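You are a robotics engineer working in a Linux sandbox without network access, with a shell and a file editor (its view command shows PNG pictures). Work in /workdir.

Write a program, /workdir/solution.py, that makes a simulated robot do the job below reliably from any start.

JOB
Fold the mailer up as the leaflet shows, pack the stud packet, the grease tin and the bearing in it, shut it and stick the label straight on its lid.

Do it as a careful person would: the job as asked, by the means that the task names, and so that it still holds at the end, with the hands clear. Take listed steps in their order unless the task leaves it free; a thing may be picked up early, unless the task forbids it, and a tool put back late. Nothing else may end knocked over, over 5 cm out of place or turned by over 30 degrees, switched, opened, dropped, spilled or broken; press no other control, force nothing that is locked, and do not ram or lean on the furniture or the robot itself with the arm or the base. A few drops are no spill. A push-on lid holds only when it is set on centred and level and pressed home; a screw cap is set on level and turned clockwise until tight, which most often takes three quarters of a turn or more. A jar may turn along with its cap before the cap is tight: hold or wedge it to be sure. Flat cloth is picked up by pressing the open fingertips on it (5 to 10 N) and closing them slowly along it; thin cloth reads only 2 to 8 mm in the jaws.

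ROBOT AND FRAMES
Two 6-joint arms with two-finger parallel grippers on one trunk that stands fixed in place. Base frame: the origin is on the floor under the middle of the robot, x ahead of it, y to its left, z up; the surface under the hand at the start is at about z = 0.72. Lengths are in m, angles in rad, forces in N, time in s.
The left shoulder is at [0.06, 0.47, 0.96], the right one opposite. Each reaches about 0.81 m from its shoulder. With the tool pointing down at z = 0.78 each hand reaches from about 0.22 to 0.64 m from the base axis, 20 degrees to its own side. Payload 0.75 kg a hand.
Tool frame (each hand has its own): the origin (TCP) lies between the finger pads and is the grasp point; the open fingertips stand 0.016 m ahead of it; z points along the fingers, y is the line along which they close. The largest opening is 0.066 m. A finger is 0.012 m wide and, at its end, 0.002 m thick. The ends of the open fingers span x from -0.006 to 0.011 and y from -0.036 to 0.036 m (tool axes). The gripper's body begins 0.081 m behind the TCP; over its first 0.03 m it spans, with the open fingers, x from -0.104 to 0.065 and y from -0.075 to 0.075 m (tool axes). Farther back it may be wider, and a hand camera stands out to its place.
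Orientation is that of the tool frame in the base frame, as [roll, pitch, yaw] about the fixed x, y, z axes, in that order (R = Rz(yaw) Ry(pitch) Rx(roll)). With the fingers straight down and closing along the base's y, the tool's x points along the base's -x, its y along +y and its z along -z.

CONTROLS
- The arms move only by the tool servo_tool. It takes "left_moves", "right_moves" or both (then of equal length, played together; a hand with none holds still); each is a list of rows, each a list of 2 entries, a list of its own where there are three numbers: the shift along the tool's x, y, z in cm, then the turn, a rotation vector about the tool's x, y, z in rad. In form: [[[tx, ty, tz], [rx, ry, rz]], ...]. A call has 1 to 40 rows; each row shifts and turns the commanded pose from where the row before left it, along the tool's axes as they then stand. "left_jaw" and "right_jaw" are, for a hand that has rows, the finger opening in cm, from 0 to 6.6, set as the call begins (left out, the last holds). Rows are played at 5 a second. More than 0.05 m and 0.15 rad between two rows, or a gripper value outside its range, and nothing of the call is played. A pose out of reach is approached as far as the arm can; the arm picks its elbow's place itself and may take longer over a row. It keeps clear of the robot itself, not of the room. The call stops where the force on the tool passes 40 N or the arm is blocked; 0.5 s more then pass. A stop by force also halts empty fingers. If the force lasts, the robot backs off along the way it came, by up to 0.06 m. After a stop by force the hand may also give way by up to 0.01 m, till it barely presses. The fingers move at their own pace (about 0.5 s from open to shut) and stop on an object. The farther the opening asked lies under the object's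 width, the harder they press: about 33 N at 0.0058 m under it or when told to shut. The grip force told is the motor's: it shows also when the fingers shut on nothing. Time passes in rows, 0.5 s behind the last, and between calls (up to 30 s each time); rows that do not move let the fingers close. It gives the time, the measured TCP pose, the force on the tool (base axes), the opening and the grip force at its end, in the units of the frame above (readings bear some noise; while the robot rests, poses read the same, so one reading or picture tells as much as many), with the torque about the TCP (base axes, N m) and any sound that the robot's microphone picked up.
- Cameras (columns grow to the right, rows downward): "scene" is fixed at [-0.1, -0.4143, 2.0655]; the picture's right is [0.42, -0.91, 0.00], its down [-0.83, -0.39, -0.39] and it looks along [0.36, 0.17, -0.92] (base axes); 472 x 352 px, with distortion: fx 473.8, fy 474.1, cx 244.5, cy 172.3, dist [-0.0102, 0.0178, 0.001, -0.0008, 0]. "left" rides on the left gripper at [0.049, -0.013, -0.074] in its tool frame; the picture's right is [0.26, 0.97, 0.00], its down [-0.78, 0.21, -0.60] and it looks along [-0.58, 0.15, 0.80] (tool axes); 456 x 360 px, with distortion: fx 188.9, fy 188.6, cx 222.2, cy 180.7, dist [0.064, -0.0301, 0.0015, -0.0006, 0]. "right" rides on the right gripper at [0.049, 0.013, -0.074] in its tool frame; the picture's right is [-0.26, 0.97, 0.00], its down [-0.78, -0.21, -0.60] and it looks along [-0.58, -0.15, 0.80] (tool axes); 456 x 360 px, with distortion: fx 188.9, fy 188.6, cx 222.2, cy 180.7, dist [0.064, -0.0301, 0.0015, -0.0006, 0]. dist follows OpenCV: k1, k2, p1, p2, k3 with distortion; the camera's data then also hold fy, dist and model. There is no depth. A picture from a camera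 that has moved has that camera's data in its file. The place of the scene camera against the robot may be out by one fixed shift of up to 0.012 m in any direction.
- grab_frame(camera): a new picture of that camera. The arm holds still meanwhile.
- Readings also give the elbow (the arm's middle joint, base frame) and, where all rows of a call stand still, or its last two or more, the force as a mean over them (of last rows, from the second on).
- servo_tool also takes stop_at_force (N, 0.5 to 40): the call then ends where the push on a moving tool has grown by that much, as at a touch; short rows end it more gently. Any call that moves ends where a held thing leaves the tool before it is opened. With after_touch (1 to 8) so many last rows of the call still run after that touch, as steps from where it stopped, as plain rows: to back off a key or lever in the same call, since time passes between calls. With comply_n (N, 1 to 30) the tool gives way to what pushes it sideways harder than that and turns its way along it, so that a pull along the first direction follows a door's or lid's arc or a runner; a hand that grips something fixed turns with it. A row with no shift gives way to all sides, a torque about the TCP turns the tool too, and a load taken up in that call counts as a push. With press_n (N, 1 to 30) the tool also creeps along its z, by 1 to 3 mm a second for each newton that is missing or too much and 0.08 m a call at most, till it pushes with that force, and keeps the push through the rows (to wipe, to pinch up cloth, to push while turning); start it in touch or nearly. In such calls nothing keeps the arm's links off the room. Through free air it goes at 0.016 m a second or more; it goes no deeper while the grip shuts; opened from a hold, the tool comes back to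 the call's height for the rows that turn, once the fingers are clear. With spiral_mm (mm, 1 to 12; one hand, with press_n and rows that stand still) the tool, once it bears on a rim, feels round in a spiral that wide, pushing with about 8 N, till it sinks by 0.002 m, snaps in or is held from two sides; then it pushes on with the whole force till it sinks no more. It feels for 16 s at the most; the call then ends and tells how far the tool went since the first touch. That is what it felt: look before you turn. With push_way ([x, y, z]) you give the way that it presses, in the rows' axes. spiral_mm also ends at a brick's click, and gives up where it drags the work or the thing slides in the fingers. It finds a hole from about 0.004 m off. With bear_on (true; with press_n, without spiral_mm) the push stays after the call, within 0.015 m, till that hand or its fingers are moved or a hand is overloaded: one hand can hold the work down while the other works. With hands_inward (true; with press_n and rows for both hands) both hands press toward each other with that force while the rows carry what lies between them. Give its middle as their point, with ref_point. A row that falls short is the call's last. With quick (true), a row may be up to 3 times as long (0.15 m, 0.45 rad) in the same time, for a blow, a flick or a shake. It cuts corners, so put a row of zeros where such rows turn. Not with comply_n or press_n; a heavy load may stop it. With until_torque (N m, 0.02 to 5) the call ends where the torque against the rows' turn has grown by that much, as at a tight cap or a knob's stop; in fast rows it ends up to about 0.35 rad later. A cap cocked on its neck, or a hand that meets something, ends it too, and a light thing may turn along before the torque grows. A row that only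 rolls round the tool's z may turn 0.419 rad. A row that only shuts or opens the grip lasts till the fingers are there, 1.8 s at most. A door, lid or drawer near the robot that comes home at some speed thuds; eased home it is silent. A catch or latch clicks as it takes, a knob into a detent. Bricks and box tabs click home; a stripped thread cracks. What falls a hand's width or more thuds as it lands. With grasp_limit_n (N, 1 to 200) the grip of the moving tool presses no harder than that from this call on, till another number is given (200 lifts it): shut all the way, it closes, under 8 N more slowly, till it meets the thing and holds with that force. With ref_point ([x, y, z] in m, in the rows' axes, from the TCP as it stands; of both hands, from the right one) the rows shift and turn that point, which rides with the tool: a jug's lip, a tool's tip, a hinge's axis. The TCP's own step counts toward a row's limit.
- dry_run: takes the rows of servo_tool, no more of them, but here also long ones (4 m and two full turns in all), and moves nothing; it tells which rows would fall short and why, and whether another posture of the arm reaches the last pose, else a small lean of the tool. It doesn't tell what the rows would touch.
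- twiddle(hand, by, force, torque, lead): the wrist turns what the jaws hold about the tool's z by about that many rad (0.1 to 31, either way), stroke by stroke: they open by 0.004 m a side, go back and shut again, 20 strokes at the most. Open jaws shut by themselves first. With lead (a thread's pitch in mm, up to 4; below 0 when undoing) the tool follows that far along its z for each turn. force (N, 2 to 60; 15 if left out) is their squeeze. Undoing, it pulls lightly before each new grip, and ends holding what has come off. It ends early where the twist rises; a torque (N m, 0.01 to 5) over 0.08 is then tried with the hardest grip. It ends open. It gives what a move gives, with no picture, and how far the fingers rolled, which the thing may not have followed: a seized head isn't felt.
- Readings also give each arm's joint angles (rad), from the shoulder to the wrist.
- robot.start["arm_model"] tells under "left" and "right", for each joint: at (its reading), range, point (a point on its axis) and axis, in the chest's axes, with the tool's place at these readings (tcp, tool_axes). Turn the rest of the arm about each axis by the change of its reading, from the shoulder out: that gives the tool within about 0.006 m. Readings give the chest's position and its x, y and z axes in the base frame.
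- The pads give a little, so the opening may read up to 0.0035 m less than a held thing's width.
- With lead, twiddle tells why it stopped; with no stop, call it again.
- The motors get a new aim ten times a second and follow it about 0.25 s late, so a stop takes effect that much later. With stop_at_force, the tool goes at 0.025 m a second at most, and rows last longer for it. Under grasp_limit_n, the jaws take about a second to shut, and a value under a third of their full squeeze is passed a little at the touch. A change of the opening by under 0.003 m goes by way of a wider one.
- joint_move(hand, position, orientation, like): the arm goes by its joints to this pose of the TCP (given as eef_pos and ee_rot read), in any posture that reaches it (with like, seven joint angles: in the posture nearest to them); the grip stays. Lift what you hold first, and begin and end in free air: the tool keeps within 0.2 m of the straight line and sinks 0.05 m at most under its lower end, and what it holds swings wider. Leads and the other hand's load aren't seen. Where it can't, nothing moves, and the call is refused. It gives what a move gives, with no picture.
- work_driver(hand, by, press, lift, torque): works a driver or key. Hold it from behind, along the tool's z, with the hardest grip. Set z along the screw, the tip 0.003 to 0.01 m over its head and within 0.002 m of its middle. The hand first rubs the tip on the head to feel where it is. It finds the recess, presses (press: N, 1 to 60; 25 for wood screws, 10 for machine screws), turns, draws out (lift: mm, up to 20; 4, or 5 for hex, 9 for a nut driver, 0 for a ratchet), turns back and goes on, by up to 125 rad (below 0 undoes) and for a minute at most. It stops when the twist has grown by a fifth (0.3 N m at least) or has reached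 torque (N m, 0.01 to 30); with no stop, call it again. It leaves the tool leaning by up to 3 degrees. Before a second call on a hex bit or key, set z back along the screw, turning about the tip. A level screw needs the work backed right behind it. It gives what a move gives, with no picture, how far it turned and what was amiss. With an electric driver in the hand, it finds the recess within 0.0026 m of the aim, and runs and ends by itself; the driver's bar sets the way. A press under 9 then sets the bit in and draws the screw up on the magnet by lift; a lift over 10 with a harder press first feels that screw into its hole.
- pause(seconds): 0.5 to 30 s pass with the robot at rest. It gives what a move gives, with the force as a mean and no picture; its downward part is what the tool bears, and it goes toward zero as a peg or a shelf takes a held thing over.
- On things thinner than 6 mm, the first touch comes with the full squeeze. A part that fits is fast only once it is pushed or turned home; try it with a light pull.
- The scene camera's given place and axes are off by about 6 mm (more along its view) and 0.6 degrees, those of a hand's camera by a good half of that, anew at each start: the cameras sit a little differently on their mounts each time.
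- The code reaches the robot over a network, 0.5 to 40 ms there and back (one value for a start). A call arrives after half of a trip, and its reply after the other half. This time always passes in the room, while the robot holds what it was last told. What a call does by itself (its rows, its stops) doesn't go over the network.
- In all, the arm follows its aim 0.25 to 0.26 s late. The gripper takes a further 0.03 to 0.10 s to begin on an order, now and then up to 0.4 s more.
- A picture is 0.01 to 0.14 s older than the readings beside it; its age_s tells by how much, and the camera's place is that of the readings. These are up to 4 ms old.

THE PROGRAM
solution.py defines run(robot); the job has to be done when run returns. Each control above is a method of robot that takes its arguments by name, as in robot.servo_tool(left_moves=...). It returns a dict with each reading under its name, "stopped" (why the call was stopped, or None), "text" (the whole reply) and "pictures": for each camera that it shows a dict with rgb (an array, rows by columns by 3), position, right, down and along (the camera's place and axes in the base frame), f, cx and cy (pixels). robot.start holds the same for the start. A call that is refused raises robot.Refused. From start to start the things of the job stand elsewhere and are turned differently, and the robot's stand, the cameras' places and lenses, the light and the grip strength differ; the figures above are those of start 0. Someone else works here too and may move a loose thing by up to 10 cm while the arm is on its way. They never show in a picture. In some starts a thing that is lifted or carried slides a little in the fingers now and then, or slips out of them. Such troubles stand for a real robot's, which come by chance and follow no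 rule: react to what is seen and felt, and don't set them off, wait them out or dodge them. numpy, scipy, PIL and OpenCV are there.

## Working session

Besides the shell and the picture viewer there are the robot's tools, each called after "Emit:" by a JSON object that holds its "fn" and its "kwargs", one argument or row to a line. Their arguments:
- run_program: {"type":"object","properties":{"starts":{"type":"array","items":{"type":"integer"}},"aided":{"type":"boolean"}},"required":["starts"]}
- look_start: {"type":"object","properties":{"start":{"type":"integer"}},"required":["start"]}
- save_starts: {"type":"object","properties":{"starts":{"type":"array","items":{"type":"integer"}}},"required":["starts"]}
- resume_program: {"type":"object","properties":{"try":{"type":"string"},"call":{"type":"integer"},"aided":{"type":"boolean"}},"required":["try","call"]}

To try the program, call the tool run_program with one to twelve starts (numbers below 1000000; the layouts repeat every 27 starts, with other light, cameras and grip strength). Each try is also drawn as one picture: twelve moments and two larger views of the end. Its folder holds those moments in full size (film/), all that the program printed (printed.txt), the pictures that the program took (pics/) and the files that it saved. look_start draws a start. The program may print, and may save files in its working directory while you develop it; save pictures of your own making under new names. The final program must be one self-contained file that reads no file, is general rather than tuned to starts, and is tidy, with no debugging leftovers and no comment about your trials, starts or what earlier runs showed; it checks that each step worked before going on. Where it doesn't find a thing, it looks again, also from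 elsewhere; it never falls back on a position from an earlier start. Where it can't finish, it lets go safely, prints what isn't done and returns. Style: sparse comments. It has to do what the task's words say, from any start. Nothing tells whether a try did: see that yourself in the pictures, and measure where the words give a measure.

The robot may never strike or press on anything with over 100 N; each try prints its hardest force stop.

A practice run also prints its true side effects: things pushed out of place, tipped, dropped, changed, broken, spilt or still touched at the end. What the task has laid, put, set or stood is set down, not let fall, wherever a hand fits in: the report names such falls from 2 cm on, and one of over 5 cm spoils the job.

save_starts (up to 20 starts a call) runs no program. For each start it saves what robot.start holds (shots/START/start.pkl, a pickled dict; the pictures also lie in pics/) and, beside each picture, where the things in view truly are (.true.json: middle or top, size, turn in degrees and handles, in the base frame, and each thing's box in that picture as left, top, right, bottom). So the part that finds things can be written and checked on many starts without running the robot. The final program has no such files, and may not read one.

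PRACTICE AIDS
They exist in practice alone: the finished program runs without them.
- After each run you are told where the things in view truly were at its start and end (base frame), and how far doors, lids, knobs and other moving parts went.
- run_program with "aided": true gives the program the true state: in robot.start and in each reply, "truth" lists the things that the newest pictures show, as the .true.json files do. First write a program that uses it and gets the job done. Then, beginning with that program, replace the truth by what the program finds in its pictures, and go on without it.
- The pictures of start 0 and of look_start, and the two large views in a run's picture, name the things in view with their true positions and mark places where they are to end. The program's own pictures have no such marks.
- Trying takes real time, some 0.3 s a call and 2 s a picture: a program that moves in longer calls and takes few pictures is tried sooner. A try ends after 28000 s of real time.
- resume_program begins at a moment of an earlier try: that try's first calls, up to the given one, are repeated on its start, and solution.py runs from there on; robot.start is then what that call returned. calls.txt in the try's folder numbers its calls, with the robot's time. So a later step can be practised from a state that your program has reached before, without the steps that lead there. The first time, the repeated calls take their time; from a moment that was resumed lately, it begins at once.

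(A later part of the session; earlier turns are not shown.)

```bash
cd /workdir; wc -l src/*.py; cat src/a_core.py
```

```text
  341 src/a_core.py
  341 src/b_sight.py
  176 src/c_bench.py
  474 src/d_fold.py
  217 src/e_pack.py
  115 src/f_label.py
   34 src/g_job.py
 1698 total
"""Fold the mailer, pack it, shut it and label it.

Lengths are in mm and z counts from the table top. A hand's pose is
(x, y, z, lean_x, lean_y, spin, push_x, push_y, push_z): where its fingertips are, how far the
fingers lean from straight down and are turned about the vertical, in degrees, and the force in N
with which they are to push. The mailer's axes are u along its length and v from front to back.
"""
from contextlib import suppress
from copy import copy
from itertools import product

import cv2
import numpy as np
from scipy.ndimage import gaussian_filter1d
from scipy.optimize import least_squares
from scipy.spatial.distance import cdist

TABLE = 720.0
STAND_X, STAND_Z, WALL_X = 177.0, 113.0, 650.0
TIP = np.array([2.5, 0.0, 16.0])
JOINTS = [0, 1, 3, 4, 5, 6]
FRICTION = np.array([5.0, 11.0, 7.5, 3.5, 3.0, 5.0]) / 1000
STIFFNESS = np.array([100, 250, 240, 50, 150, 40]) * 1000.0
DOWN = np.diag([-1.0, 1.0, -1.0])
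U, V, Z = np.eye(3)
# Spread of an arm's errors: joint zeros, base shift and tilt, link lengths, camera shift and turn.
SPREAD = np.r_[[0.015] * 3, [0.05] * 3, [5.0] * 3, [0.006] * 2, [3.0] * 2, [4.0] * 3, [0.006] * 3]
# Boxes round one half of the hand, from its fingertips: rail, camera, bracket and wrist.
HAND = np.array([[(-24, 0, -120), (18, 75, -97)], [(0, 0, -110), (63, 23, -84)], [(-110, 0, -146), (0, 22, -94)], [(-30, 0, -240), (30, 35, -120)]])


class Failed(Exception):
    pass


def turn(vector):
    return cv2.Rodrigues(np.asarray(vector, float))[0]


def turn_of(rotation):
    skew = np.array([rotation[2, 1] - rotation[1, 2], rotation[0, 2] - rotation[2, 0], rotation[1, 0] - rotation[0, 1]])
    if np.trace(rotation) > 2.9999:
        return skew / 2
    return cv2.Rodrigues(np.ascontiguousarray(rotation))[0].ravel()


def frame(position=(0, 0, 0), rotation=np.eye(3)):
    result = np.eye(4)
    result[:3, :3], result[:3, 3] = rotation, position
    return result


def flat(x, y, yaw):
    return frame((x, y, 0), turn((0, 0, np.radians(yaw))))


def nudge(six):
    return frame(six[:3], turn(six[3:]))


def inverse(a):
    return frame(-a[:3, 3] @ a[:3, :3], a[:3, :3].T)


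def carry(a, points):
    return np.asarray(points, float) @ a[:3, :3].T + a[:3, 3]


def heading(degrees):
    return np.array([np.cos(np.radians(degrees)), np.sin(np.radians(degrees))])


def bearing(vector):
    return np.degrees(np.arctan2(vector[1], vector[0]))


def wrap(degrees, period=360):
    return (degrees + period / 2) % period - period / 2


def pose_frame(pose):
    lean_x, lean_y, spin = np.radians(pose[3:6])
    return frame(pose[:3], turn((lean_y, -lean_x, 0)) @ turn((0, 0, spin)) @ DOWN)


def full(pose):
    return np.r_[pose, np.zeros(9 - len(pose))]


def shifted(pose, *by):
    return full(pose) + full(by)


def raised(pose, by):
    return shifted(pose, 0, 0, by)


def backed(pose, by):
    return shifted(pose, *(-by * pose_frame(pose)[:3, 2]))


def poses(path):
    return [full(pose) for pose in ([path] if np.isscalar(path[0]) else path)]


def pushing(pose, *force):
    return np.r_[pose[:6], force]


def frame_pose(a, near):
    """The pose of a fingertip frame, with the spin that lies nearest to near."""
    lean = a[:2, 2] * np.arccos(np.clip(-a[2, 2], -1, 1)) / max(np.hypot(*a[:2, 2]), 1e-9)
    spin = bearing(-turn((-lean[1], lean[0], 0)) @ a[:3, 0])
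    return np.r_[a[:3, 3], np.degrees(lean), near + wrap(spin - near), 0, 0, 0]


def swing(point, axis, degrees):
    rotation = turn(np.asarray(axis) * np.radians(degrees))
    return frame(point - rotation @ point, rotation)


def swung(pose, point, axis, degrees):
    return frame_pose(swing(point, axis, degrees) @ pose_frame(pose), pose[5])


def placed(place, pose):
    """A pose given in the axes of a thing at place = (x, y, yaw), in the table's axes."""
    a, pose = flat(*place), full(pose)
    return np.r_[carry(a, pose[:3]), a[:2, :2] @ pose[3:5], pose[5] + place[2], a[:3, :3] @ pose[6:]]


def relative(place, pose):
    return placed((*inverse(flat(*place))[:2, 3], -place[2]), pose)


def clearance(pose, points, opening=66):
    """How far the hand with its tapering fingers stays from these points."""
    x, y, z = carry(inverse(pose_frame(pose)), points).T
    local, out = np.c_[x, abs(y), z][:, None], abs(y) - opening / 2
    fingers = np.max([0.14 * z - 5 - x, x - np.minimum(5.5 - 0.4 * z, 33), -out, out - np.minimum(2 - 0.44 * z, 28), z, -97 - z], 0)
    return min(fingers.min(), np.maximum(HAND[:, 0] - local, local - HAND[:, 1]).max(-1).min())


def mirrored(pose):
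    return full(pose) * (-1, 1, 1, -1, 1, -1, -1, 1, 1) + full((0, 0, 0, 0, 0, 180))


def squared(axes):
    u, _, v = np.linalg.svd(np.array(axes).T)
    return u @ v


def camera_frame(picture):
    return frame(np.array(picture["position"]) * 1000 - (0, 0, TABLE), squared([picture[key] for key in ("right", "down", "along")]))


class Arm:
    """One arm's kinematics, its calibrated errors and what it was last told."""

    def __init__(self, name, start):
        model = start["arm_model"][name]
        chest = np.array(start["chest position"]) * 1000 - (0, 0, TABLE)
        self.name = name
        self.side = -1 if name == "left" else 1
        self.zero = np.array(model["at"])[JOINTS]
        self.limits = np.array(model["range"])[JOINTS]
        self.points = np.array(model["point"])[JOINTS] * 1000 + chest
        axes = np.array(model["axis"])[JOINTS]
        self.axes = axes / np.linalg.norm(axes, axis=1)[:, None]
        self.home = frame(np.array(model["tcp"]) * 1000 + chest, squared(model["tool_axes"]))
        self.errors = np.zeros(len(SPREAD))
        self.read(start)
        self.restart()
        self.mount = inverse(self.reading) @ camera_frame(start["pictures"][name])

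    def chain(self, q):
        a, points, axes = np.eye(4), [], []
        for point, axis, angle in zip(self.points, self.axes, q - self.zero):
            points.append(carry(a, point))
            axes.append(a[:3, :3] @ axis)
            rotation = turn(axis * angle)
            a = a @ frame(point - rotation @ point, rotation)
        return a @ self.home, np.array(points), np.array(axes)

    def tool(self, q, errors=None):
        """Where the tool truly is at these joint readings."""
        e = self.errors if errors is None else errors
        a, p, _ = self.chain(q + e[:6])
        a[:3, 3] += (e[11] * (p[2] - p[1]) + e[12] * (p[4] - p[2])) / 300 - p[1]
        return frame(p[1] + e[6:9], turn((e[9], e[10], 0))) @ a

    def solve(self, goal, q, errors=None):
        q = q.copy()
        for _ in range(40):
            a = self.tool(q, errors)
            miss = np.r_[goal[:3, 3] - a[:3, 3], 300 * turn_of(goal[:3, :3] @ a[:3, :3].T)]
            if np.abs(miss).max() < 0.03:
                break
            _, points, axes = self.chain(q)
            jacobian = np.hstack([np.cross(axes, a[:3, 3] - points), 300 * axes])
            step = np.linalg.solve(jacobian @ jacobian.T + 20 * np.eye(6), jacobian @ miss)
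            q = np.clip(q + step / max(1, np.abs(step).max() / 0.3), *self.limits.T)
        return q, np.abs(miss).max()

    def joints_for(self, pose, q):
        return self.solve(pose_frame(pose) @ frame(-TIP), q)

    def overreach(self, pose):
        return np.linalg.norm(backed(pose, 216)[:3] - self.points[1]) - 594

    def drawn_in(self, pose):
        """The pose, brought toward the shoulder if it lies near the end of the arm's reach."""
        return shifted(pose, *(heading(bearing(self.points[1] - pose[:3])) * max(self.overreach(pose) + 10, 0)))

    def sag(self, q, push):
        """How far the joints yield to the arm's weight and to the hand's push."""
        a, p, axes = self.chain(q)
        wrist = np.cross(axes, p[4] - p)[:, 2]
        tool = np.cross(axes, a[:3, 3] - p)
        return (wrist * (0, 25, 34, 0, 0, 0) + tool[:, 2] * (0, 16, 6, 20, 0, 0)) * 1e-6 + tool @ push / STIFFNESS

    def read(self, reply):
        roll, pitch, yaw = reply[self.name + "_ee_rot"]
        rotation = turn((0, 0, yaw)) @ turn((0, pitch, 0)) @ turn((roll, 0, 0))
        self.reading = frame(np.array(reply[self.name + "_eef_pos"]) * 1000 - (0, 0, TABLE), rotation)
        angles = np.array(reply[self.name + "_joint angles"])[JOINTS]
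        self.q = self.solve(self.reading, angles, 0 * SPREAD)[0]
        self.force = np.array(reply[self.name + "_ft_force"])
        self.opening = reply[self.name + "_opening"] * 1000

    def restart(self):
        """Take the measured pose as the commanded one."""
        self.command = self.reading
        self.aim_q = self.q
        self.way = np.zeros(6)
        self.trim = np.zeros(6)
        self.aim = self.pose()

    def pose(self):
        return frame_pose(self.tool(self.q) @ frame(TIP), np.degrees(self.side * (self.q[0] - self.q[5])))

    def lag(self):
        return np.linalg.norm((self.pose() - self.aim)[:3])

    def step_to(self, pose, q):
        """The step of the command that brings the soft joints to q, leading them by their sag and friction."""
        self.trim *= np.exp(-np.abs(q - self.aim_q) / 0.2)
        self.way = np.clip(self.way + (q - self.aim_q) / 0.001, -1, 1)
        self.aim, self.aim_q = pose, q
        before = self.command
        self.command = self.chain(q + self.sag(q, pose[6:]) + FRICTION * self.way + self.trim)[0]
        return inverse(before) @ self.command


class Hands:
    """Moves both arms along paths of poses."""

    def __init__(self, robot):
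        self.robot = robot
        self.left, self.right = self.arms = [Arm(name, robot.start) for name in ("left", "right")]
        self.reply = robot.start
        self.clicks = 0

    def call(self, control, **arguments):
        try:
            self.reply = getattr(self.robot, control)(**arguments)
        except self.robot.Refused as reason:
            raise Failed(reason) from None
        self.clicks += "click" in str(self.reply.get("heard"))
        for arm in self.arms:
            arm.read(self.reply)
        return self.reply

    def other(self, arm):
        return self.left if arm is self.right else self.right

    def plan(self, paths, pace):
        """Poses and joints row by row, in step for all the arms given."""
        plans = {arm: [(arm.aim, arm.aim_q)] for arm in paths}
        for leg in range(max(map(len, paths.values()))):
            ends = {arm: (plans[arm][-1][0], path[min(leg, len(path) - 1)]) for arm, path in paths.items()}
            count = max(max(np.linalg.norm((b - a)[:3]) / pace, np.linalg.norm((b - a)[3:6]) / 6.5, 1) for a, b in ends.values())
            for arm, (a, b) in ends.items():
                for pose in np.linspace(a, b, int(np.ceil(count)) + 1)[1:]:
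                    q, miss = arm.joints_for(pose, plans[arm][-1][1])
                    if miss > 2 or q[4] < 0.15:
                        raise Failed(f"the {arm.name} hand can't reach {np.round(pose[:6])}")
                    plans[arm].append((pose, q))
        return {arm: rows[1:] for arm, rows in plans.items()}

    def admits(self, arm, path):
        """Whether the robot would follow this path without meeting its own body."""
        twin = copy(arm)
        steps = [twin.step_to(*target) for target in self.plan({arm: poses(path)}, 60)[arm]]
        rows = [[(step[:3, 3] / 10).tolist(), turn_of(step[:3, :3]).tolist()] for step in steps]
        return "short" not in self.robot.dry_run(**{arm.name + "_moves": rows})["text"]

    def move(self, paths, pace=30, jaws=None, **options):
        """Follow the paths at pace mm a row. Tells whether a stop that was asked for ended it."""
        jaws = jaws or {}
        plans = self.plan({arm: poses(paths.get(arm, arm.aim)) for arm in [*paths, *jaws]}, pace)
        options.update({arm.name + "_jaw": min(opening, 66) / 10 for arm, opening in jaws.items()})
        rows = {arm: [] for arm in plans}
        for targets in zip(*plans.values()):
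            travel = max(np.abs(q - arm.aim_q).max() for arm, (_, q) in zip(plans, targets))
            steps = [arm.step_to(*target) for arm, target in zip(plans, targets)]
            steps = [(step[:3, 3] / 10, turn_of(step[:3, :3])) for step in steps]
            parts = 1 + int(max(max(np.linalg.norm(t) / 4.9, np.linalg.norm(r) / 0.148, travel / 0.17) for t, r in steps))
            for arm, (t, r) in zip(plans, steps):
                rows[arm] += [[(t @ turn(r * k / parts) / parts).tolist(), (r / parts).tolist()] for k in range(parts)]
        for first in range(0, max(map(len, rows.values())), 40):
            reply = self.call("servo_tool", **options, **{arm.name + "_moves": rows[arm][first:first + 40] for arm in rows})
            if reply["stopped"] or "short" in reply["text"]:
                for arm in plans:
                    arm.restart()
                if reply["stopped"] and "stop_at_force" in options:
                    return True
                raise Failed(reply["stopped"] or "a hand fell short of its aim")
        return False

    def settle(self, arm, within=0.8, tries=3):
        """Trim the command until the fingertips are at their aim."""
        for _ in range(tries):
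            if arm.lag() < within:
                break
            miss = arm.aim_q - arm.q
            wrong = np.abs(miss) > (0.001, 0.001, 0.0015, 0.003, 0.003, 0.01)
            arm.trim += miss * (wrong & (miss * arm.way > 0))
            arm.way = np.where(wrong, np.sign(miss), arm.way)
            self.move({arm: arm.aim})

    def anchor(self, arm, pose):
        """Go to a pose by an absolute order, so that the commanded pose is known."""
        q = self.plan({arm: [full(pose)]}, 60)[arm][-1][1]
        goal = arm.chain(q)[0]
        angles = [np.arctan2(goal[2, 1], goal[2, 2]), -np.arcsin(goal[2, 0]), np.arctan2(goal[1, 0], goal[0, 0])]
        self.call("joint_move", hand=arm.name, position=((goal[:3, 3] + (0, 0, TABLE)) / 1000).tolist(),
                  orientation=[float(a) for a in angles], like=np.insert(q, 2, 0).tolist())
        arm.restart()
        if not self.reply["stopped"]:
            arm.command, arm.aim, arm.aim_q = goal, full(pose), q
```

```bash
cd /workdir; cat src/c_bench.py; cat src/g_job.py
```

```text
from b_sight import *

VIEWS = [(220, 20, 140, -50, 20, 70), (70, -50, 190, -30, -20, 80), (120, -20, 60, -40, -30, 110), (130, -50, 120, -40, 0, 220),
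         (160, 20, 80, -50, -30, 210), (210, 0, 80, 0, 30, 210), (140, 120, 130, 0, 10, 260), (180, 100, 170, 20, 20, 190)]
WATCH, FROM_FRONT, FROM_LOW = (190, 0, 150, -20, 0, 180), (120, -70, 170, -14, 12, 140), (180, 0, 100, -68, 0, 180)
HEIGHTS = {"label": 75}
STAND = np.vstack([grid([x], np.arange(-700, 701, 10), z)[0] for x, z in [(STAND_X - 15 * k, STAND_Z) for k in range(6)] + [(STAND_X, z) for z in (53, 73, 93)]])


class Bench(Hands):
    """The hands with their cameras, and what is known of the things on the table."""

    def __init__(self, robot):
        super().__init__(robot)
        self.mailer = Mailer((330, -100, -90))
        self.station = np.array([384.0, 50, -90])
        self.places, self.sightings, self.things = [], [], {}

    def shoot(self, *arms):
        self.move({arm: [arm.aim] * 2 for arm in arms})
        return [Shot(self.robot.grab_frame(camera=arm.name)["pictures"][arm.name], arm) for arm in arms]

    def work(self, paths, pace=30, jaws=None, place=None, **options):
        """Follow paths in the mailer's axes. They are written for the right hand; the left takes their mirror image."""
        place = self.mailer.place if place is None else place
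        self.move({arm: [placed(place, p if arm is self.right else mirrored(p)) for p in poses(path)] for arm, path in paths.items()}, pace, jaws, **options)

    def go(self, arm, path, pace=30, jaw=None, **options):
        self.work({arm: path}, pace, None if jaw is None else {arm: jaw}, **options)

    def both(self, path, pace=30, jaw=None, **options):
        self.work(dict.fromkeys(self.arms, path), pace, None if jaw is None else dict.fromkeys(self.arms, jaw), **options)

    def grip(self, arm, opening, limit=200):
        self.move({}, jaws={arm: opening}, grasp_limit_n=limit)

    def wait(self, seconds):
        self.call("pause", seconds=seconds)

    def adjust(self, sightings):
        """Fit the arms' errors and the blank's places to the sightings."""
        count = len(SPREAD)

        def unpack(state):
            return dict(zip(self.arms, state[:2 * count].reshape(2, -1) * SPREAD)), state[2 * count:].reshape(-1, 3)

        def misfit(state):
            errors, places = unpack(state)
            misses = []
            for shot, series, camera, weight in sightings:
                a = inverse(flat(*places[series]) @ camera) @ shot.camera(errors[shot.arm])
                misses.append(weight @ np.r_[a[:3, 3], turn_of(a[:3, :3])])
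            return np.r_[np.ravel(misses), state[:2 * count]]

        state = np.r_[self.left.errors / SPREAD, self.right.errors / SPREAD, np.ravel(self.places)]
        for scale in (30, 3):
            state = least_squares(misfit, state, loss="soft_l1", f_scale=scale, x_scale="jac", max_nfev=15).x
        errors, places = unpack(state)
        self.places, self.mailer.place = list(places), places[-1]
        for arm in self.arms:
            arm.errors = errors[arm]
        return misfit(state)

    def align(self, shift):
        for arm in self.arms:
            arm.errors[6] += shift
        self.mailer.place = self.mailer.place + (shift, 0, 0)

    def calibrate(self, place, lift):
        """Picture the flat blank from many sides to learn where the hands truly are."""
        known = [arm.errors for arm in self.arms]
        for higher in (0, 25, 50):
            shots = []
            for view in VIEWS:
                self.both(raised(view, lift + higher), place=place)
                shots += self.shoot(*self.arms)
            self.mailer.locate(shots)
            series, rough = len(self.places), []
            self.places.append(self.mailer.place)
            for shot in shots:
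                alone = Mailer(self.mailer.place)
                alone.hunt([shot], 54, 12, 6)
                rough.append((shot, alone.sighting(shot, (16, 10, 6, 3))))
            self.adjust(self.sightings + [(shot, series, *seen) for shot, seen in rough if seen])
            fine = [(shot, series, *seen) for shot in shots if (seen := self.mailer.sighting(shot, (5, 3, 3)))]
            if all(sum(shot.arm is arm for shot, *_ in fine) >= 5 for arm in self.arms):
                self.sightings += fine
                self.adjust(self.sightings)
                self.align(STAND_X - stand_edge(shots))
                return
            self.left.errors, self.right.errors = known
        raise Failed("the flat mailer wasn't seen well enough")

    def begin(self):
        for arm in self.arms:
            self.anchor(arm, shifted(arm.aim, 0, 0, max(10, 240 - arm.aim[2])))
        self.both((220, 0, 260, 0, 0, 90), jaw=66, place=(320, -90, -90))
        self.calibrate((320, -90, -90), 60)

    def look(self, *hinges, among=({},), arms=None, views=()):
        """Find the mailer again, with the angles of its hinges; those named may be far from what was expected."""
        arms, mailer = arms or self.arms, self.mailer
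        for span, lift in ((16, 0), (120, 0), (120, 70)):
            x, y, yaw = mailer.place
            place, shots = (np.clip(x, 280, 400), np.clip(y, -200, 200), yaw if abs(yaw + 90) < 15 else -90), []
            for view in (*views, WATCH):
                self.work(dict.fromkeys(arms, [raised(WATCH, lift), raised(view, lift)]), jaws=dict.fromkeys(arms, 66), place=place)
                shots += self.shoot(*arms)
            mailer.hunt(shots, span, span / 4)
            mailer.gauge(shots, among)
            for hinge in hinges:
                mailer.gauge(shots, [{hinge: angle} for angle in range(-5, 126, 5)])
            if mailer.fit(shots, [name for name, angle in mailer.folds.items() if (angle or name in hinges) and name not in mailer.fixed]) > 0.6:
                return shots
        raise Failed("the mailer wasn't found")

    def notice(self, shot, name, xs, ys):
        """Note where a thing shows. A grazing view counts only if it shows the thing clearly elsewhere."""
        height = HEIGHTS.get(name, 17)
        score, place = spot(shot, name, xs, ys, frame(height * Z))
        ray = shot.camera()[:3, 3] - (*place[:2], height)
        slant = np.hypot(*ray[:2]) / ray[2]
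        if score > 0.7 and (slant < 1.5 or np.linalg.norm((place - self.things.get(name, 0))[:2]) > 3 + 5 * slant):
            self.things[name] = place
        return score > 0.7

    def notice_again(self, shot, name):
        return self.notice(shot, name, *(self.things[name][:2, None] + (-120, 120)))

    def survey(self, names, views, ys):
        """Look down from one place after another until all these things have been seen."""
        for x, y, z in views:
            arm = self.left if y > 0 else self.right
            self.travel(arm, (x, y, z, 0, 0, 0))
            shot, = self.shoot(arm)
            names = [name for name in names if not self.notice(shot, name, (STAND_X, WALL_X), np.clip((y - 250, y + 250), *ys))]
            if not names:
                return
        raise Failed(f"the {names[0]} wasn't found")

    def route(self, arm, pose):
        """A path to the pose that passes over all that stands on the table."""
        top = max(np.vstack(self.mailer.bodies())[:, 2].max() + 20, 110)
        return [arm.drawn_in(backed(p, max(top - p[2], 0) / max(-pose_frame(p)[2, 2], 0.8))) for p in (arm.aim, pose)] + [full(pose)]

    def retire(self, arm):
        self.move({arm: self.route(arm, (330, -300 * arm.side, 200, 0, 0, 0))})

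    def travel(self, arm, pose, jaw=66):
        other = self.other(arm)
        if other.side * other.aim[1] > -180 and arm.side * (pose[1] - other.aim[1]) > -300:
            self.retire(other)
        self.move({arm: self.route(arm, pose)}, jaws={arm: jaw})

    def recover(self):
        """Let go and draw both hands back into free air."""
        for arm in self.arms:
            with suppress(Failed):
                self.grip(arm, arm.opening + 14)
        for arm in self.arms:
            for way in (backed, raised):
                with suppress(Failed):
                    self.move({arm: arm.drawn_in(way(pushing(arm.aim, 0, 0, 0), np.clip(240 - arm.aim[2], 0, 50)))}, 12)
            with suppress(Failed):
                self.anchor(arm, arm.drawn_in(raised(arm.aim, 10)))

    def achieve(self, what, step, done, tries=3):
        """Repeat a step until done() sees that it has worked."""
        for _ in range(tries):
            try:
                step()
            except Failed:
                self.recover()
            if done():
                return
        raise Failed(what)
from f_label import *


class Job(Packer, Labeller):
    def prepare(self):
        self.begin()
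        self.find_label()
        feeder = carry(flat(*self.things["label"]), (0, 45, 0))
        self.clear_table()
        self.look()
        self.bring_to(np.array([386, np.clip(feeder[1] + 420, 25, 80), -90]))
        self.calibrate(self.station, 0)

    def fold(self):
        self.raise_walls()
        self.fold_ears(self.right)
        self.fold_ears(self.left)
        self.lock_side(self.right, self.hold_ears)
        self.lock_side(self.left, self.hold_side)
        self.fold_flaps()


def run(robot):
    job = Job(robot)
    steps = {"making room": job.prepare, "folding": job.fold, "packing": job.pack, "shutting": job.shut, "labelling": job.label}
    try:
        for name in list(steps):
            steps[name]()
            del steps[name]
    except Failed as reason:
        print(f"Not done: {', '.join(steps)} ({reason}).")
        job.recover()
    with suppress(Failed):
        job.both(raised(WATCH, 50), jaw=66, place=job.station)
```

```bash
cd /workdir; cat src/d_fold.py
```

```text
from c_bench import *

NEAR_STATION, LID_STATION = np.array([(338.0, 62, -90), (388, 55, -90)])
SIDE_WALL = (84, -15, 28, 0, 13, 270)
OFF_SIDE_WALL = [SIDE_WALL, (85, -25, 110, 0, 13, 270), (170, -25, 140, 0, 5, 270)]
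SIDE_STATES = [(90, 87, 93), (0, 0, 0), *product((0, 15, 30, 50), (0, 38), (12, 40, 70))]


def on_finger(pose, opening, way):
    """The pose that puts one open finger, the one further against way, where the given pose has its tips."""
    across = pose_frame(pose)[:3, 1]
    return shifted(pose, *(across * np.sign(across @ way) * opening / 2))


def unwound(path):
    path = np.array(path)
    path[:, 5] = np.unwrap(path[:, 5], period=360)
    return list(path)


def on_side(angle, push=2, inward=0):
    """Fingertips (u, z, push_u, push_z) that carry the far edge of a side which stands at this angle."""
    cos, sin = heading(angle)
    return 88.2 + 124 * cos, 124 * sin - 9.5, -push * sin - inward * cos, push * cos - inward * sin


def spanning(back, front, lean, force):
    """The pose in which the fingers, coming from the side, touch these two points."""
    across = unit(back - front)
    up = np.cross(U, across)
    cos, sin = heading(lean)
    along = -(cos * up + sin * U)
    return pushing(frame_pose(frame((back + front) / 2 + 5 * sin * up, np.c_[np.cross(-across, along), -across, along]), 180), *force)


def lid_frame(angle):
    return frame((-8, 53, 62.4), turn(U * np.radians(angle)))


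def roof(angle, tuck, opening, reach, down=0, forward=0):
    """One finger on the lid and one so far out on the tuck, with the push in the lid's axes."""
    cos, sin = heading(tuck)
    v, z = 1.5 * cos - reach * sin, 100.3 + reach * cos + 1.5 * sin
    contacts = carry(lid_frame(angle), [(0, 1.5, z - np.sqrt(opening ** 2 - (1.5 - v) ** 2)), (0, v, z)])
    return spanning(*contacts, np.interp(angle, (0, 40), (62, 50)), lid_frame(angle)[:3, :3] @ (0, -forward, -down))


def palm(angle, force):
    back = carry(lid_frame(angle), (0, 1.5, 45.5))
    return spanning(back, back - 66 * np.r_[0, heading(-10)], 50, (0, 0, -force))


class Folder(Bench):
    def at_station(self, within):
        return np.all(np.abs(self.mailer.place - self.station) < within)

    def hold(self, arm, pose, press, jaw=0):
        self.go(arm, [raised(pose, 70), raised(pose, 9)], jaw=jaw)
        self.go(arm, [pose, pushing(pose, 0, 0, -press / 2), pushing(pose, 0, 0, -press)], 4)

    def slide(self):
        """Slide the flat blank toward its station under two fingertips, turning it by 40 degrees at most."""
        start = self.mailer.place
        start[2] = -90 + wrap(start[2] + 90)
        angle = np.clip(-90 - start[2], -40, 40)
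        end = self.station if abs(angle) < 40 else np.r_[(400, -10) - 33 * heading(start[2] + angle + 90), start[2] + angle]
        paths = {}
        for arm in self.arms:
            spot = np.r_[(0, 20) - 85 * arm.side * heading(90 - start[2] - angle / 2), 3]
            tips = [carry(flat(*place), spot) for place in np.linspace(start, end, 4)]
            lean_x = np.interp(tips[0][0], (240, 400), (-10, 10))
            lean_y = arm.side * np.interp(arm.side * tips[0][1], (100, 250), (22, 50))
            paths[arm] = [full((*tip, lean_x, lean_y, 0)) for tip in tips]
        self.move({arm: [raised(path[0], 90), raised(path[0], 9)] for arm, path in paths.items()}, jaws=dict.fromkeys(self.arms, 0))
        self.move({arm: [path[0], pushing(path[0], 0, 0, -8)] for arm, path in paths.items()}, 4)
        self.move({arm: [pushing(p, *(3 * unit(path[-1] - path[0])[:2]), -8) for p in path] for arm, path in paths.items()}, 10)
        self.move({arm: [path[-1], raised(path[-1], 60)] for arm, path in paths.items()}, 15)
        self.mailer.place = end.copy()

    def tow(self):
        """Draw the mailer to its station by its front wall."""
        cos, sin = heading(self.mailer.folds["front"])
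        grasp = (26, -51.5 - 44 * cos, 1.5 + 44 * sin, -8, 0, 180)
        way = [shifted(grasp, 120, -20, 80, -10, 15), shifted(grasp, 0, -12, 45, 0, 18), shifted(grasp, 0, 0, 20, 0, 8), grasp]
        self.go(self.left, way, 15, 30)
        self.grip(self.left, 0)
        self.mailer.place = self.station.copy()
        self.go(self.left, raised(grasp, 1), 12)
        self.grip(self.left, 30)
        self.go(self.left, way[::-1])

    def bring_to(self, station):
        self.station = station
        step = self.tow if self.mailer.folds["front"] > 50 else self.slide
        self.achieve("the mailer can't be put in place", step, lambda: self.look() and self.at_station((8, 12, 3.5)), 9)

    def attempt(self, what, step, done, tries=4):
        """Achieve a step for which the mailer has to lie at its station."""
        def in_place():
            if not self.at_station((16, 24, 7)):
                self.bring_to(self.station)
            step()

        self.achieve(what, in_place, done, tries)

    def pinch_up(self, arm, edge, outward, spin, tilt, length, squeeze, press):
        """Bend a flat flap up: one finger stands behind its hinge, the other catches its edge, and the hand rolls.
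        Tells how much farther out the fingers should have stood."""
        out, gap = np.r_[heading(outward), 0], 0.43 * (66 - length)
        pivot = np.r_[edge, 3] + out * (gap - 66)
        level = raised(swung(np.r_[pivot + 33 * out, 0, 0, spin], pivot, out, tilt), 5 * abs(heading(tilt)[1]))

        def rolled(roll, rise, force=0, inward=0):
            rise += max(0, -3 - 66 * heading(roll)[1])
            pose = swung(level, pivot + out * gap / 2, np.cross(out, Z), roll)
            return pushing(shifted(pose, *(rise * Z - inward * out)), *(-force * Z - inward * out / 2))

        def heights():
            pose = relative(self.mailer.place, arm.pose())
            return np.array([on_finger(pose, 66, way * out * (arm.side, 1, 1))[2] for way in (-1, 1)])

        self.go(arm, [rolled(0, 60), rolled(0, 7)], jaw=66)
        self.settle(arm, 1.2)
        self.go(arm, [rolled(2, 0), rolled(2, 0, 10)], 3)
        inner = heights()[0]
        self.go(arm, [rolled(-7, 0, 10), rolled(-7, -1, 10, 3)], 3)
        step = heights()[1] - inner
        roll = np.degrees((step + 0.3) / 66)
        for _ in range(3):
            self.go(arm, rolled(roll, 0, press, 3), 3)
            slack = np.diff(heights())[0] - step
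            if slack > 0:
                break
            roll += np.degrees((0.4 - slack) / 66)
        self.grip(arm, 50, squeeze)
        margin = arm.opening - max(length - 1.5, 54)
        correction = 2 if arm.opening < 51 else min(margin - 2.5, 0) / 2
        if margin > 0:
            self.go(arm, [rolled(roll, -1, press, 3) for roll in np.linspace(0, 35, 8)], 3)
            roll = 35
        self.go(arm, rolled(roll, 0, 3), jaw=arm.opening + 4, grasp_limit_n=200)
        self.go(arm, rolled(roll, 3), jaw=66)
        self.go(arm, [rolled(roll, 30), rolled(0, 60)], 15)
        return correction

    def start_flap(self, arm, flap, edge, outward, *pinch):
        def step():
            nonlocal edge
            edge = edge + heading(outward) * self.pinch_up(arm, edge, outward, *pinch)
            self.mailer.folds[flap] = 10

        if not self.mailer.lifted(flap):
            self.attempt("a flap doesn't lift off the table", step, lambda: self.look(flap) and self.mailer.lifted(flap), 8)

    def push_front(self):
        holder = (30, 42, 4, -40, 0, 90)

        def finger(angle, radius, push, inward=0, drop=0):
            cos, sin = heading(angle)
            return (20, -51.5 - radius * cos, 1.5 + radius * sin - drop, -15, np.interp(angle, (0, 60), (3, 20)), 180,
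                    0, inward * cos + push * sin, push * cos - inward * sin)

        self.hold(self.right, holder, 22)
        self.go(self.left, [(20, -118, z, -15, 3, 180) for z in (70, 10)], jaw=0)
        self.go(self.left, (20, -117, 3, -15, 3, 180), 4)
        for path in ([finger(14, 62, 0, 10, 12), finger(30, 62, 7, 10, 12), finger(45, 62, 7, 6, 12), finger(60, 62, 7, 3, 12)],
                     [finger(angle, 45, 8.4) for angle in range(75, 136, 15)]):
            self.work({self.left: path, self.right: [pushing(holder, 0, -0.7 * p[7], -22) for p in path]}, 8)
        self.wait(10)
        away = [finger(125, 45, 7), finger(110, 45, 5), finger(90, 45, 2), finger(60, 45, 0), (20, -80, 110, -15, 20, 180)]
        self.work({self.left: away, self.right: pushing(holder, 0, 0, -15)}, 15)
        self.go(self.right, [raised(holder, 10), raised(holder, 80)])
        self.mailer.folds["front"] = 83

    def carry_back(self):
        """Fold the back wall by carrying the lid over by its wing."""
        left, right = self.arms
        near, far = (65, 8, 4, -45, 0, 90), (185, 0, 4, -20, 0, 0)
        flat_grasp = np.array([110, 176, 1.5, -90, 0, -90])
        arc = unwound([swung(swung(flat_grasp, (77, 0, 1.5), -V, 40 - angle * 7 / 17), (0, 51.5, 1.5), U, angle) for angle in range(0, 146, 5)])
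        under = [on_finger((u, 176, z, -50, 0, -90), 24, Z) for u, z in ((134, 10), (134, 3.5), (120, 3.5))]
        self.hold(right, near, 15)
        self.go(left, [(134, 150, 100, -50, 0, 90), (134, 150, 100, -50, 0, -90), under[0]], jaw=24)
        self.go(left, under[1:] + arc[:1], 5)
        self.grip(left, 0, 12)
        if left.opening < 1:
            raise Failed("the wing isn't in the fingers")
        self.go(left, arc[1:20])
        self.go(left, arc[18:7:-1])
        self.go(right, [shifted(near, 5, 0, 11), shifted(near, 85, 0, 56)], 15)
        self.hold(right, far, 22, 66)
        self.go(left, arc[9:25])
        self.go(left, arc[25:])
        self.wait(10)
        self.go(left, arc[28:14:-1])
        self.grip(left, 40)
        self.mailer.folds.update({"back": 75, "lid": 1, ("wing", -1): 2})
        self.go(left, [shifted(arc[15], 28, 0, 8), shifted(arc[15], 50, 0, 55), (210, 30, 170, -40, 0, 180)])
        self.go(right, [raised(far, 5), raised(far, 60)])

    def raise_wall(self, wall, angle, fold, flap, *pinch):
        folds = self.mailer.folds

        def step():
            self.start_flap(self.left, flap, *pinch)
            fold()

        self.attempt(f"the {wall} wall isn't up", step, lambda: self.look(wall) and folds[wall] > angle)

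    def raise_walls(self):
        station = self.station
        self.raise_wall("front", 72, self.push_front, "front", (30, -111.5), -90, 180, -10, 59, 11, 20)
        self.bring_to(NEAR_STATION)
        self.raise_wall("back", 62, self.carry_back, ("wing", -1), (128, 168), 0, 90, 20, 51, 8, 15)
        self.bring_to(station)

    def pinch_front_ear(self, arm):
        """Sweep a front ear round with one finger and pinch it against its wall."""
        def jaws(angle, radius=32, behind=4, force=0):
            ahead = heading(angle + 90)
            return np.r_[(85, -75) + radius * heading(angle) - behind * ahead, 28, -44, 0, 174, force * ahead]

        pinch = (52, -50, 28, -44, 0, 174)
        self.go(arm, [raised(jaws(0, 70, 22), 10), jaws(0, behind=20)], 20, 40)
        self.go(arm, [jaws(0)] + [jaws(angle, force=3) for angle in np.linspace(15, 90, 6)] + [jaws(135, 45, 0, 2)], 8)
        self.go(arm, pinch, jaw=0)
        self.wait(1)
        self.go(arm, shifted(pinch, 0, 6), jaw=40)
        self.go(arm, [jaws(90, behind=6), jaws(70, behind=20), raised(jaws(70, behind=70), 10)], 12)
        self.mailer.folds["front ear", arm.side] = 92

    def sweep_back_ear(self, arm):
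        cos, sin = heading(self.mailer.folds["back"])
        root, inward = np.array([85, 51.5 + 20 * cos, 1.5 + 20 * sin]), np.array([0, -sin, cos])

        def finger(angle, radius=36, behind=6, force=0):
            along, ahead = (np.array([U, inward]).T @ heading(a) for a in (angle, angle + 90))
            yaw = np.interp(angle, (60, 160), (0, -18))
            return np.r_[root + along * radius - ahead * behind, -58 * heading(yaw), 90 + yaw, ahead * force]

        self.go(arm, [(190, 0, 70, -50, 0, 120), raised(finger(0, 70, 18), 10), finger(0, behind=16)], 20, 0)
        self.go(arm, [finger(0)] + [finger(angle, force=3) for angle in np.linspace(15, 90, 6)], 8)
        self.go(arm, [finger(angle, force=3) for angle in np.linspace(105, 162, 5)], 8)
        self.wait(6)
        self.go(arm, [finger(140, force=2), finger(115, force=1), finger(90, behind=10), finger(70, behind=20), raised(finger(70, behind=60), 10)], 15)
        self.mailer.folds["back ear", arm.side] = 88
        self.mailer.folds["back"] -= 6

    def fold_ears(self, arm):
        holder, floor = self.other(arm), (45, -15, 4, -10, 5, 270)
        ears = {("front ear", arm.side): self.pinch_front_ear, ("back ear", arm.side): self.sweep_back_ear}
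        above = [shifted(floor, 115, 0, 106), raised(floor, 106)]

        def unfolded():
            return [ear for ear in ears if self.mailer.folds[ear] < 65]

        def step():
            self.work({holder: above, arm: (190, -40, 80, -44, 0, 174)})
            self.hold(holder, floor, 20)
            for ear in unfolded():
                ears[ear](arm)
            self.work({holder: [raised(floor, 6)] + above[::-1], arm: (190, 0, 90, -50, 0, 120)})

        self.attempt("an ear isn't folded in", step, lambda: self.look(*ears) and not unfolded())

    def hold_ears(self, arm):
        """Press on a side's ears and draw them together until the walls stand upright. Tells the way off."""
        def walls():
            return np.array([self.mailer.folds["front"], self.mailer.folds["back"]])

        def ends():
            return 51.5 + (42.5, -46) @ heading(walls())

        def pose(force):
            level = full((70, np.diff(spread)[0] / 2, heights.mean(), -60, 0, 180))
            return pushing(swung(level, level[:3], U, np.clip(bearing((spread.sum(), *np.diff(heights))), -18, 10)), 0, 0, -force)

        spread, heights = 33 + ends() - ends().mean(), np.array([61.0, 61])
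        self.go(arm, [shifted(pose(0), 90, 0, 45), raised(pose(0), 12)], jaw=66)
        self.settle(arm, 1.5)
        self.go(arm, [pose(0), pose(14)], 5)
        for _ in range(7):
            missing = np.clip(88 - walls(), -4, 9)
            if np.abs(missing).max() < 2.8:
                break
            spread, heights = np.maximum(spread - 0.9 * missing, ends() - 4), heights - 0.4 * np.minimum(missing, 5)
            self.go(arm, pose(18), jaw=spread.sum())
            self.mailer.folds.update(zip(("front", "back"), walls() + missing))
            self.look(arms=[self.other(arm)])
        return [pose(0), (80, -10, 88, -60, 0, 180), (170, -20, 100, -40, 0, 180)]

    def hold_side(self, arm):
        """Grip a finished side wall. Tells the way off."""
        self.go(arm, OFF_SIDE_WALL[::-1], 20, 30)
        self.grip(arm, 0)
        self.go(arm, pushing(SIDE_WALL, -2, 0, -20))
        self.look(arms=[self.other(arm)])
        return OFF_SIDE_WALL

    def scoop_side(self, arm):
        """Get the fingers under a side's lifted edge and swing the whole side up. Tells whether it came freely."""
        def fingers(u, z, push_u=0, push_z=0):
            return u, -14, z, -25, 0, 180, push_u, 0, push_z

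        self.go(arm, [fingers(226, 70), fingers(224, 10)], jaw=40)
        self.settle(arm, 1.5)
        self.go(arm, [fingers(221, 4), fingers(*on_side(6, 0, 4))], 3)
        self.go(arm, [fingers(*on_side(angle, 2, inward)) for angle, inward in ((12, 4), (20, 4), (35, 4), (50, 3), (65, 1), (78, 0))], 8)
        free = arm.lag() < 10
        self.go(arm, [fingers(*on_side(60, 1)), fingers(*on_side(40, 0)), fingers(225, 60)], 15)
        self.mailer.folds.update({("outer", arm.side): 29, ("inner", arm.side): 15})
        self.look(("outer", arm.side), arms=[arm])
        return free and self.mailer.folds["outer", arm.side] > 20

    def roll_side(self, arm):
        """Roll a raised side over the ears with the inner finger and close the fingers round it. Tells whether it went in."""
        def finger(u, z, push_u=0, push_z=0, lean=8):
            return on_finger((u, -15, z, -lean, np.interp(u, (120, 200), (13, 0)), 270, push_u, 0, push_z), 66, U)

        self.go(arm, [finger(225, 130), finger(215, 50)], jaw=66)
        if self.mailer.folds["outer", arm.side] < 42:
            self.go(arm, [finger(*on_side(angle)) for angle in (30, 50, 65)], 8)
            if arm.lag() > 10:
                self.go(arm, [finger(*on_side(40, 0)), finger(225, 80)], 15)
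                return False
            self.go(arm, [finger(*on_side(80)), finger(84, 112, -3), finger(66, 108, -3, -1)], 8)
        else:
            self.go(arm, [finger(145, 35), finger(104, 52, -4), finger(94, 68, -4)], 8)
        self.go(arm, [finger(84, 80, -3, -1), finger(77, 76, -9, -8), finger(72, 68, -5, -14, lean=4)], 5)
        for stage in ((70, 58, 3, -12), (70, 45, 8, -5), (72, 28, 7, -2)):
            self.go(arm, finger(*stage, lean=0), 5)
            if arm.pose()[2] > stage[1] + 13:
                self.go(arm, [finger(80, 85), finger(110, 95), finger(190, 130)], 10)
                return False
        for jaw in (66, 56, 46, 36, 26):
            self.go(arm, shifted(SIDE_WALL, jaw / 2 - 16), jaw=jaw)
        return True

    def click_side(self, arm):
        """Pinch a rolled side and rock it until its tab clicks home."""
        def rocked(lean, force=0):
            return pushing(shifted(SIDE_WALL, np.clip(lean / 5, -2, 1), 0, 0, lean), -force, 0, -force)

        clicks = self.clicks
        for _ in range(3):
            self.go(arm, shifted(SIDE_WALL, -4), 8, 0)
            self.go(arm, rocked(-10))
            self.go(arm, rocked(5, 5))
            self.go(arm, rocked(11, 8))
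            if self.clicks > clicks:
                break
            self.go(arm, shifted(SIDE_WALL, -2), jaw=26)
        self.go(arm, SIDE_WALL, jaw=30)
        self.go(arm, OFF_SIDE_WALL)

    def press_side(self, arm):
        lean = (-55, 0, 180)
        self.go(arm, [(160, 0, 105, *lean), (72, 0, 78, *lean)], jaw=20)
        for force in (10, 18, 26):
            self.go(arm, [(72, 0, 62, *lean, 0, 0, -force)], 5)
        self.go(arm, [(72, 0, 62, *lean), (80, 0, 85, *lean), (170, -20, 100, -40, 0, 180)], 15)

    def lock_side(self, arm, hold):
        hinges = outer, _, inner = [(name, arm.side) for name in ("outer", "top", "inner")]
        folds, holder, clicks = self.mailer.folds, self.other(arm), self.clicks

        def step():
            self.start_flap(arm, inner, (215, -22), 0, 270, 0, 59, 9, 15)
            way_off = hold(holder)
            if folds[outer] > 80:
                self.go(arm, OFF_SIDE_WALL[::-1], 20, 30)
            if folds[outer] > 80 or (folds[outer] > 20 or self.scoop_side(arm)) and self.roll_side(arm):
                folds.update(zip(hinges, SIDE_STATES[0]))
                self.click_side(arm)
                self.press_side(arm)
            self.go(holder, way_off[0], jaw=holder.opening + 14)
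            self.go(holder, way_off[1:])

        def locked():
            self.look()
            if folds[outer] < 85 or self.clicks == clicks:
                self.look(among=[dict(zip(hinges, angles)) for angles in SIDE_STATES], views=[FROM_FRONT])
            return folds[outer] > 80 and self.clicks > clicks

        self.attempt(f"the {arm.name} side wall hasn't locked", step, locked, 5)
        self.mailer.fix({name: 88 for name in hinges + [("front ear", arm.side), ("back ear", arm.side)]})

    def crease_tuck(self):
        left, right = self.arms
        wall, grasp = (30, -53, 38, -35, 0, 180), full((40, 63.3, 198.4, -85, 0, 0))
        arc = unwound([swung(grasp, (0, 61.3, 162.4), U, a) for a in np.linspace(0, 125, 13)])
        self.go(left, [shifted(wall, 130, 0, 70), shifted(wall, 35, 0, 40), wall], 15, 30)
        self.grip(left, 0)
        self.go(left, pushing(wall, 0, 0, -12))
        self.go(right, [(190, 30, 180, -62, 0, 130), shifted(grasp, 140), shifted(grasp, 100)], jaw=40)
        self.go(right, grasp, 15)
        self.grip(right, 0)
        self.go(right, arc[1:])
        self.go(right, arc[11:6:-1])
        self.grip(right, 24)
        self.go(right, [shifted(arc[7], 130), (175, 40, 160, -62, 0, 180)], 15)
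        self.go(left, wall, jaw=24)
        self.go(left, [shifted(wall, 35, 0, 40), shifted(wall, 130, 0, 70)])
        self.mailer.folds["tuck"] = 64

    def sweep_wing(self, arm):
        """Sweep a wing round with the front finger and pinch it against the lid."""
        def jaws(u, v, push_u=0, push_v=0):
            return np.r_[u, v + 33, 110, -62, 0, 180, push_u, push_v, 0]

        holder, floor = self.other(arm), (25, -8, 4, 0, 16, 270)
        way = [(170, -42, 110, 0, 25, 270), (25, -42, 90, 0, 25, 270), (25, -14, 45, 0, 20, 270), raised(floor, 9)]
        self.work({holder: way, arm: [raised(jaws(175, 60), 20), jaws(160, 92), jaws(108, 92)]}, 20, {holder: 0, arm: 66})
        self.go(holder, [floor, pushing(floor, 0, 0, -11), pushing(floor, 0, 0, -22)], 4)
        self.go(arm, [jaws(108, 62), jaws(107, 42, -1, -4), jaws(103, 27, -3, -4), jaws(94, 20, -5, -3), jaws(79, 20, -6), jaws(60, 28, -5, 2),
                      jaws(46, 33, -3, 2)], 8)
        self.go(arm, jaws(42, 23), jaw=0)
        self.wait(1)
        self.go(arm, jaws(50, 3), 8, 66)
        self.go(arm, raised(jaws(180, 3), 10), 15)
        self.go(holder, way[::-1], 20)
        self.mailer.folds["wing", arm.side] = 92

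    def fold_flaps(self):
        def folded(flap, angle):
            return self.look(flap, views=(FROM_LOW, FROM_FRONT)) and self.mailer.folds[flap] > angle

        self.bring_to(LID_STATION)
        self.attempt("the tuck flap isn't creased", self.crease_tuck, lambda: folded("tuck", 35))
        for arm in self.arms[::-1]:
            self.attempt("a wing isn't folded in", lambda: self.sweep_wing(arm), lambda: folded(("wing", arm.side), 82))

    def crease_lid(self):
        """Bend the lid forward by its ridge and let it spring back."""
        stages = (-4, 62, 0, 0), (0, 78, 6, 0), (15, 78, 7, 2), (30, 72, 5, 3), (41, 68, 3, 4), (28, 62, 0, 2), (8, 62, 0, 0)
        path = [roof(angle, tuck, 29, 16, *push) for angle, tuck, *push in stages]
        self.go(self.left, [shifted(path[0], 150, 24, 14), shifted(path[0], 0, 24, 14)], jaw=29)
        self.go(self.left, path[:5], 6)
        self.go(self.left, path[5:], 8)
        self.go(self.left, [shifted(path[-1], 0, 20, 18), shifted(path[-1], 150, 20, 18)])
        self.mailer.folds["lid"] = 15

    def lower_lid(self):
        """Bring the lid down with one finger while the other steers the tuck in."""
        (left, right), folds = self.arms, self.mailer.folds
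        start, tuck = min(folds["lid"] + folds["back"] - 92, 50), min(folds["tuck"], 75)
        pin, touch = (84, 0, 63.5, -45, 0, 90), roof(start, tuck, 66, 33)
        self.go(right, [shifted(pin, 90, 0, 50), shifted(pin, 12, 0, 10), shifted(pin, 1, 0, 4)], 20, 0)
        self.settle(right)
        self.go(right, [pin, pushing(pin, 0, 0, -12), pushing(pin, 0, 0, -24)], 4)
        self.go(left, [shifted(touch, 150, 14, 22), shifted(touch, 0, 14, 22)], jaw=66)
        self.go(left, [touch, roof(start + 2, 76, 66, 33, 2), roof(start + 5, 90, 66, 33, 4)], 4)
        self.peek()
        for angle in np.linspace(min(start + 10, 55), 68, 5):
            self.go(left, roof(angle, 113, 53, 33, 4, np.interp(angle, (25, 45), (0, 6))), 6, 54)
            self.settle(left, 4, 2)
            self.peek()
        for angle, force in ((70, 10), (80, 12), (90, 15), (90, 25)):
            self.go(left, palm(angle, force), 3, 66)
            self.peek()
            if left.pose()[2] > left.aim[2] + 8:
                break
        else:
            self.wait(15)
        self.go(left, [palm(angle, 0), raised(palm(angle, 0), 20)], 3)
        self.work({left: [raised(palm(angle, 0), 30), shifted(palm(angle, 0), 130, 0, 80)], right: [shifted(pin, 2, 0, 8), shifted(pin, 90, 0, 50)]})
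        folds.update({"lid": 91, "tuck": 88, ("wing", -1): 90, ("wing", 1): 90})

    def shut(self):
        def lid_beyond(angle):
            return self.look("lid", "tuck", views=[FROM_LOW]) and self.mailer.folds["lid"] + self.mailer.folds["back"] - 90 > angle

        self.attempt("the lid isn't creased", self.crease_lid, lambda: lid_beyond(4))
        self.achieve("the lid doesn't stay shut", self.lower_lid, lambda: lid_beyond(85), 5)
```

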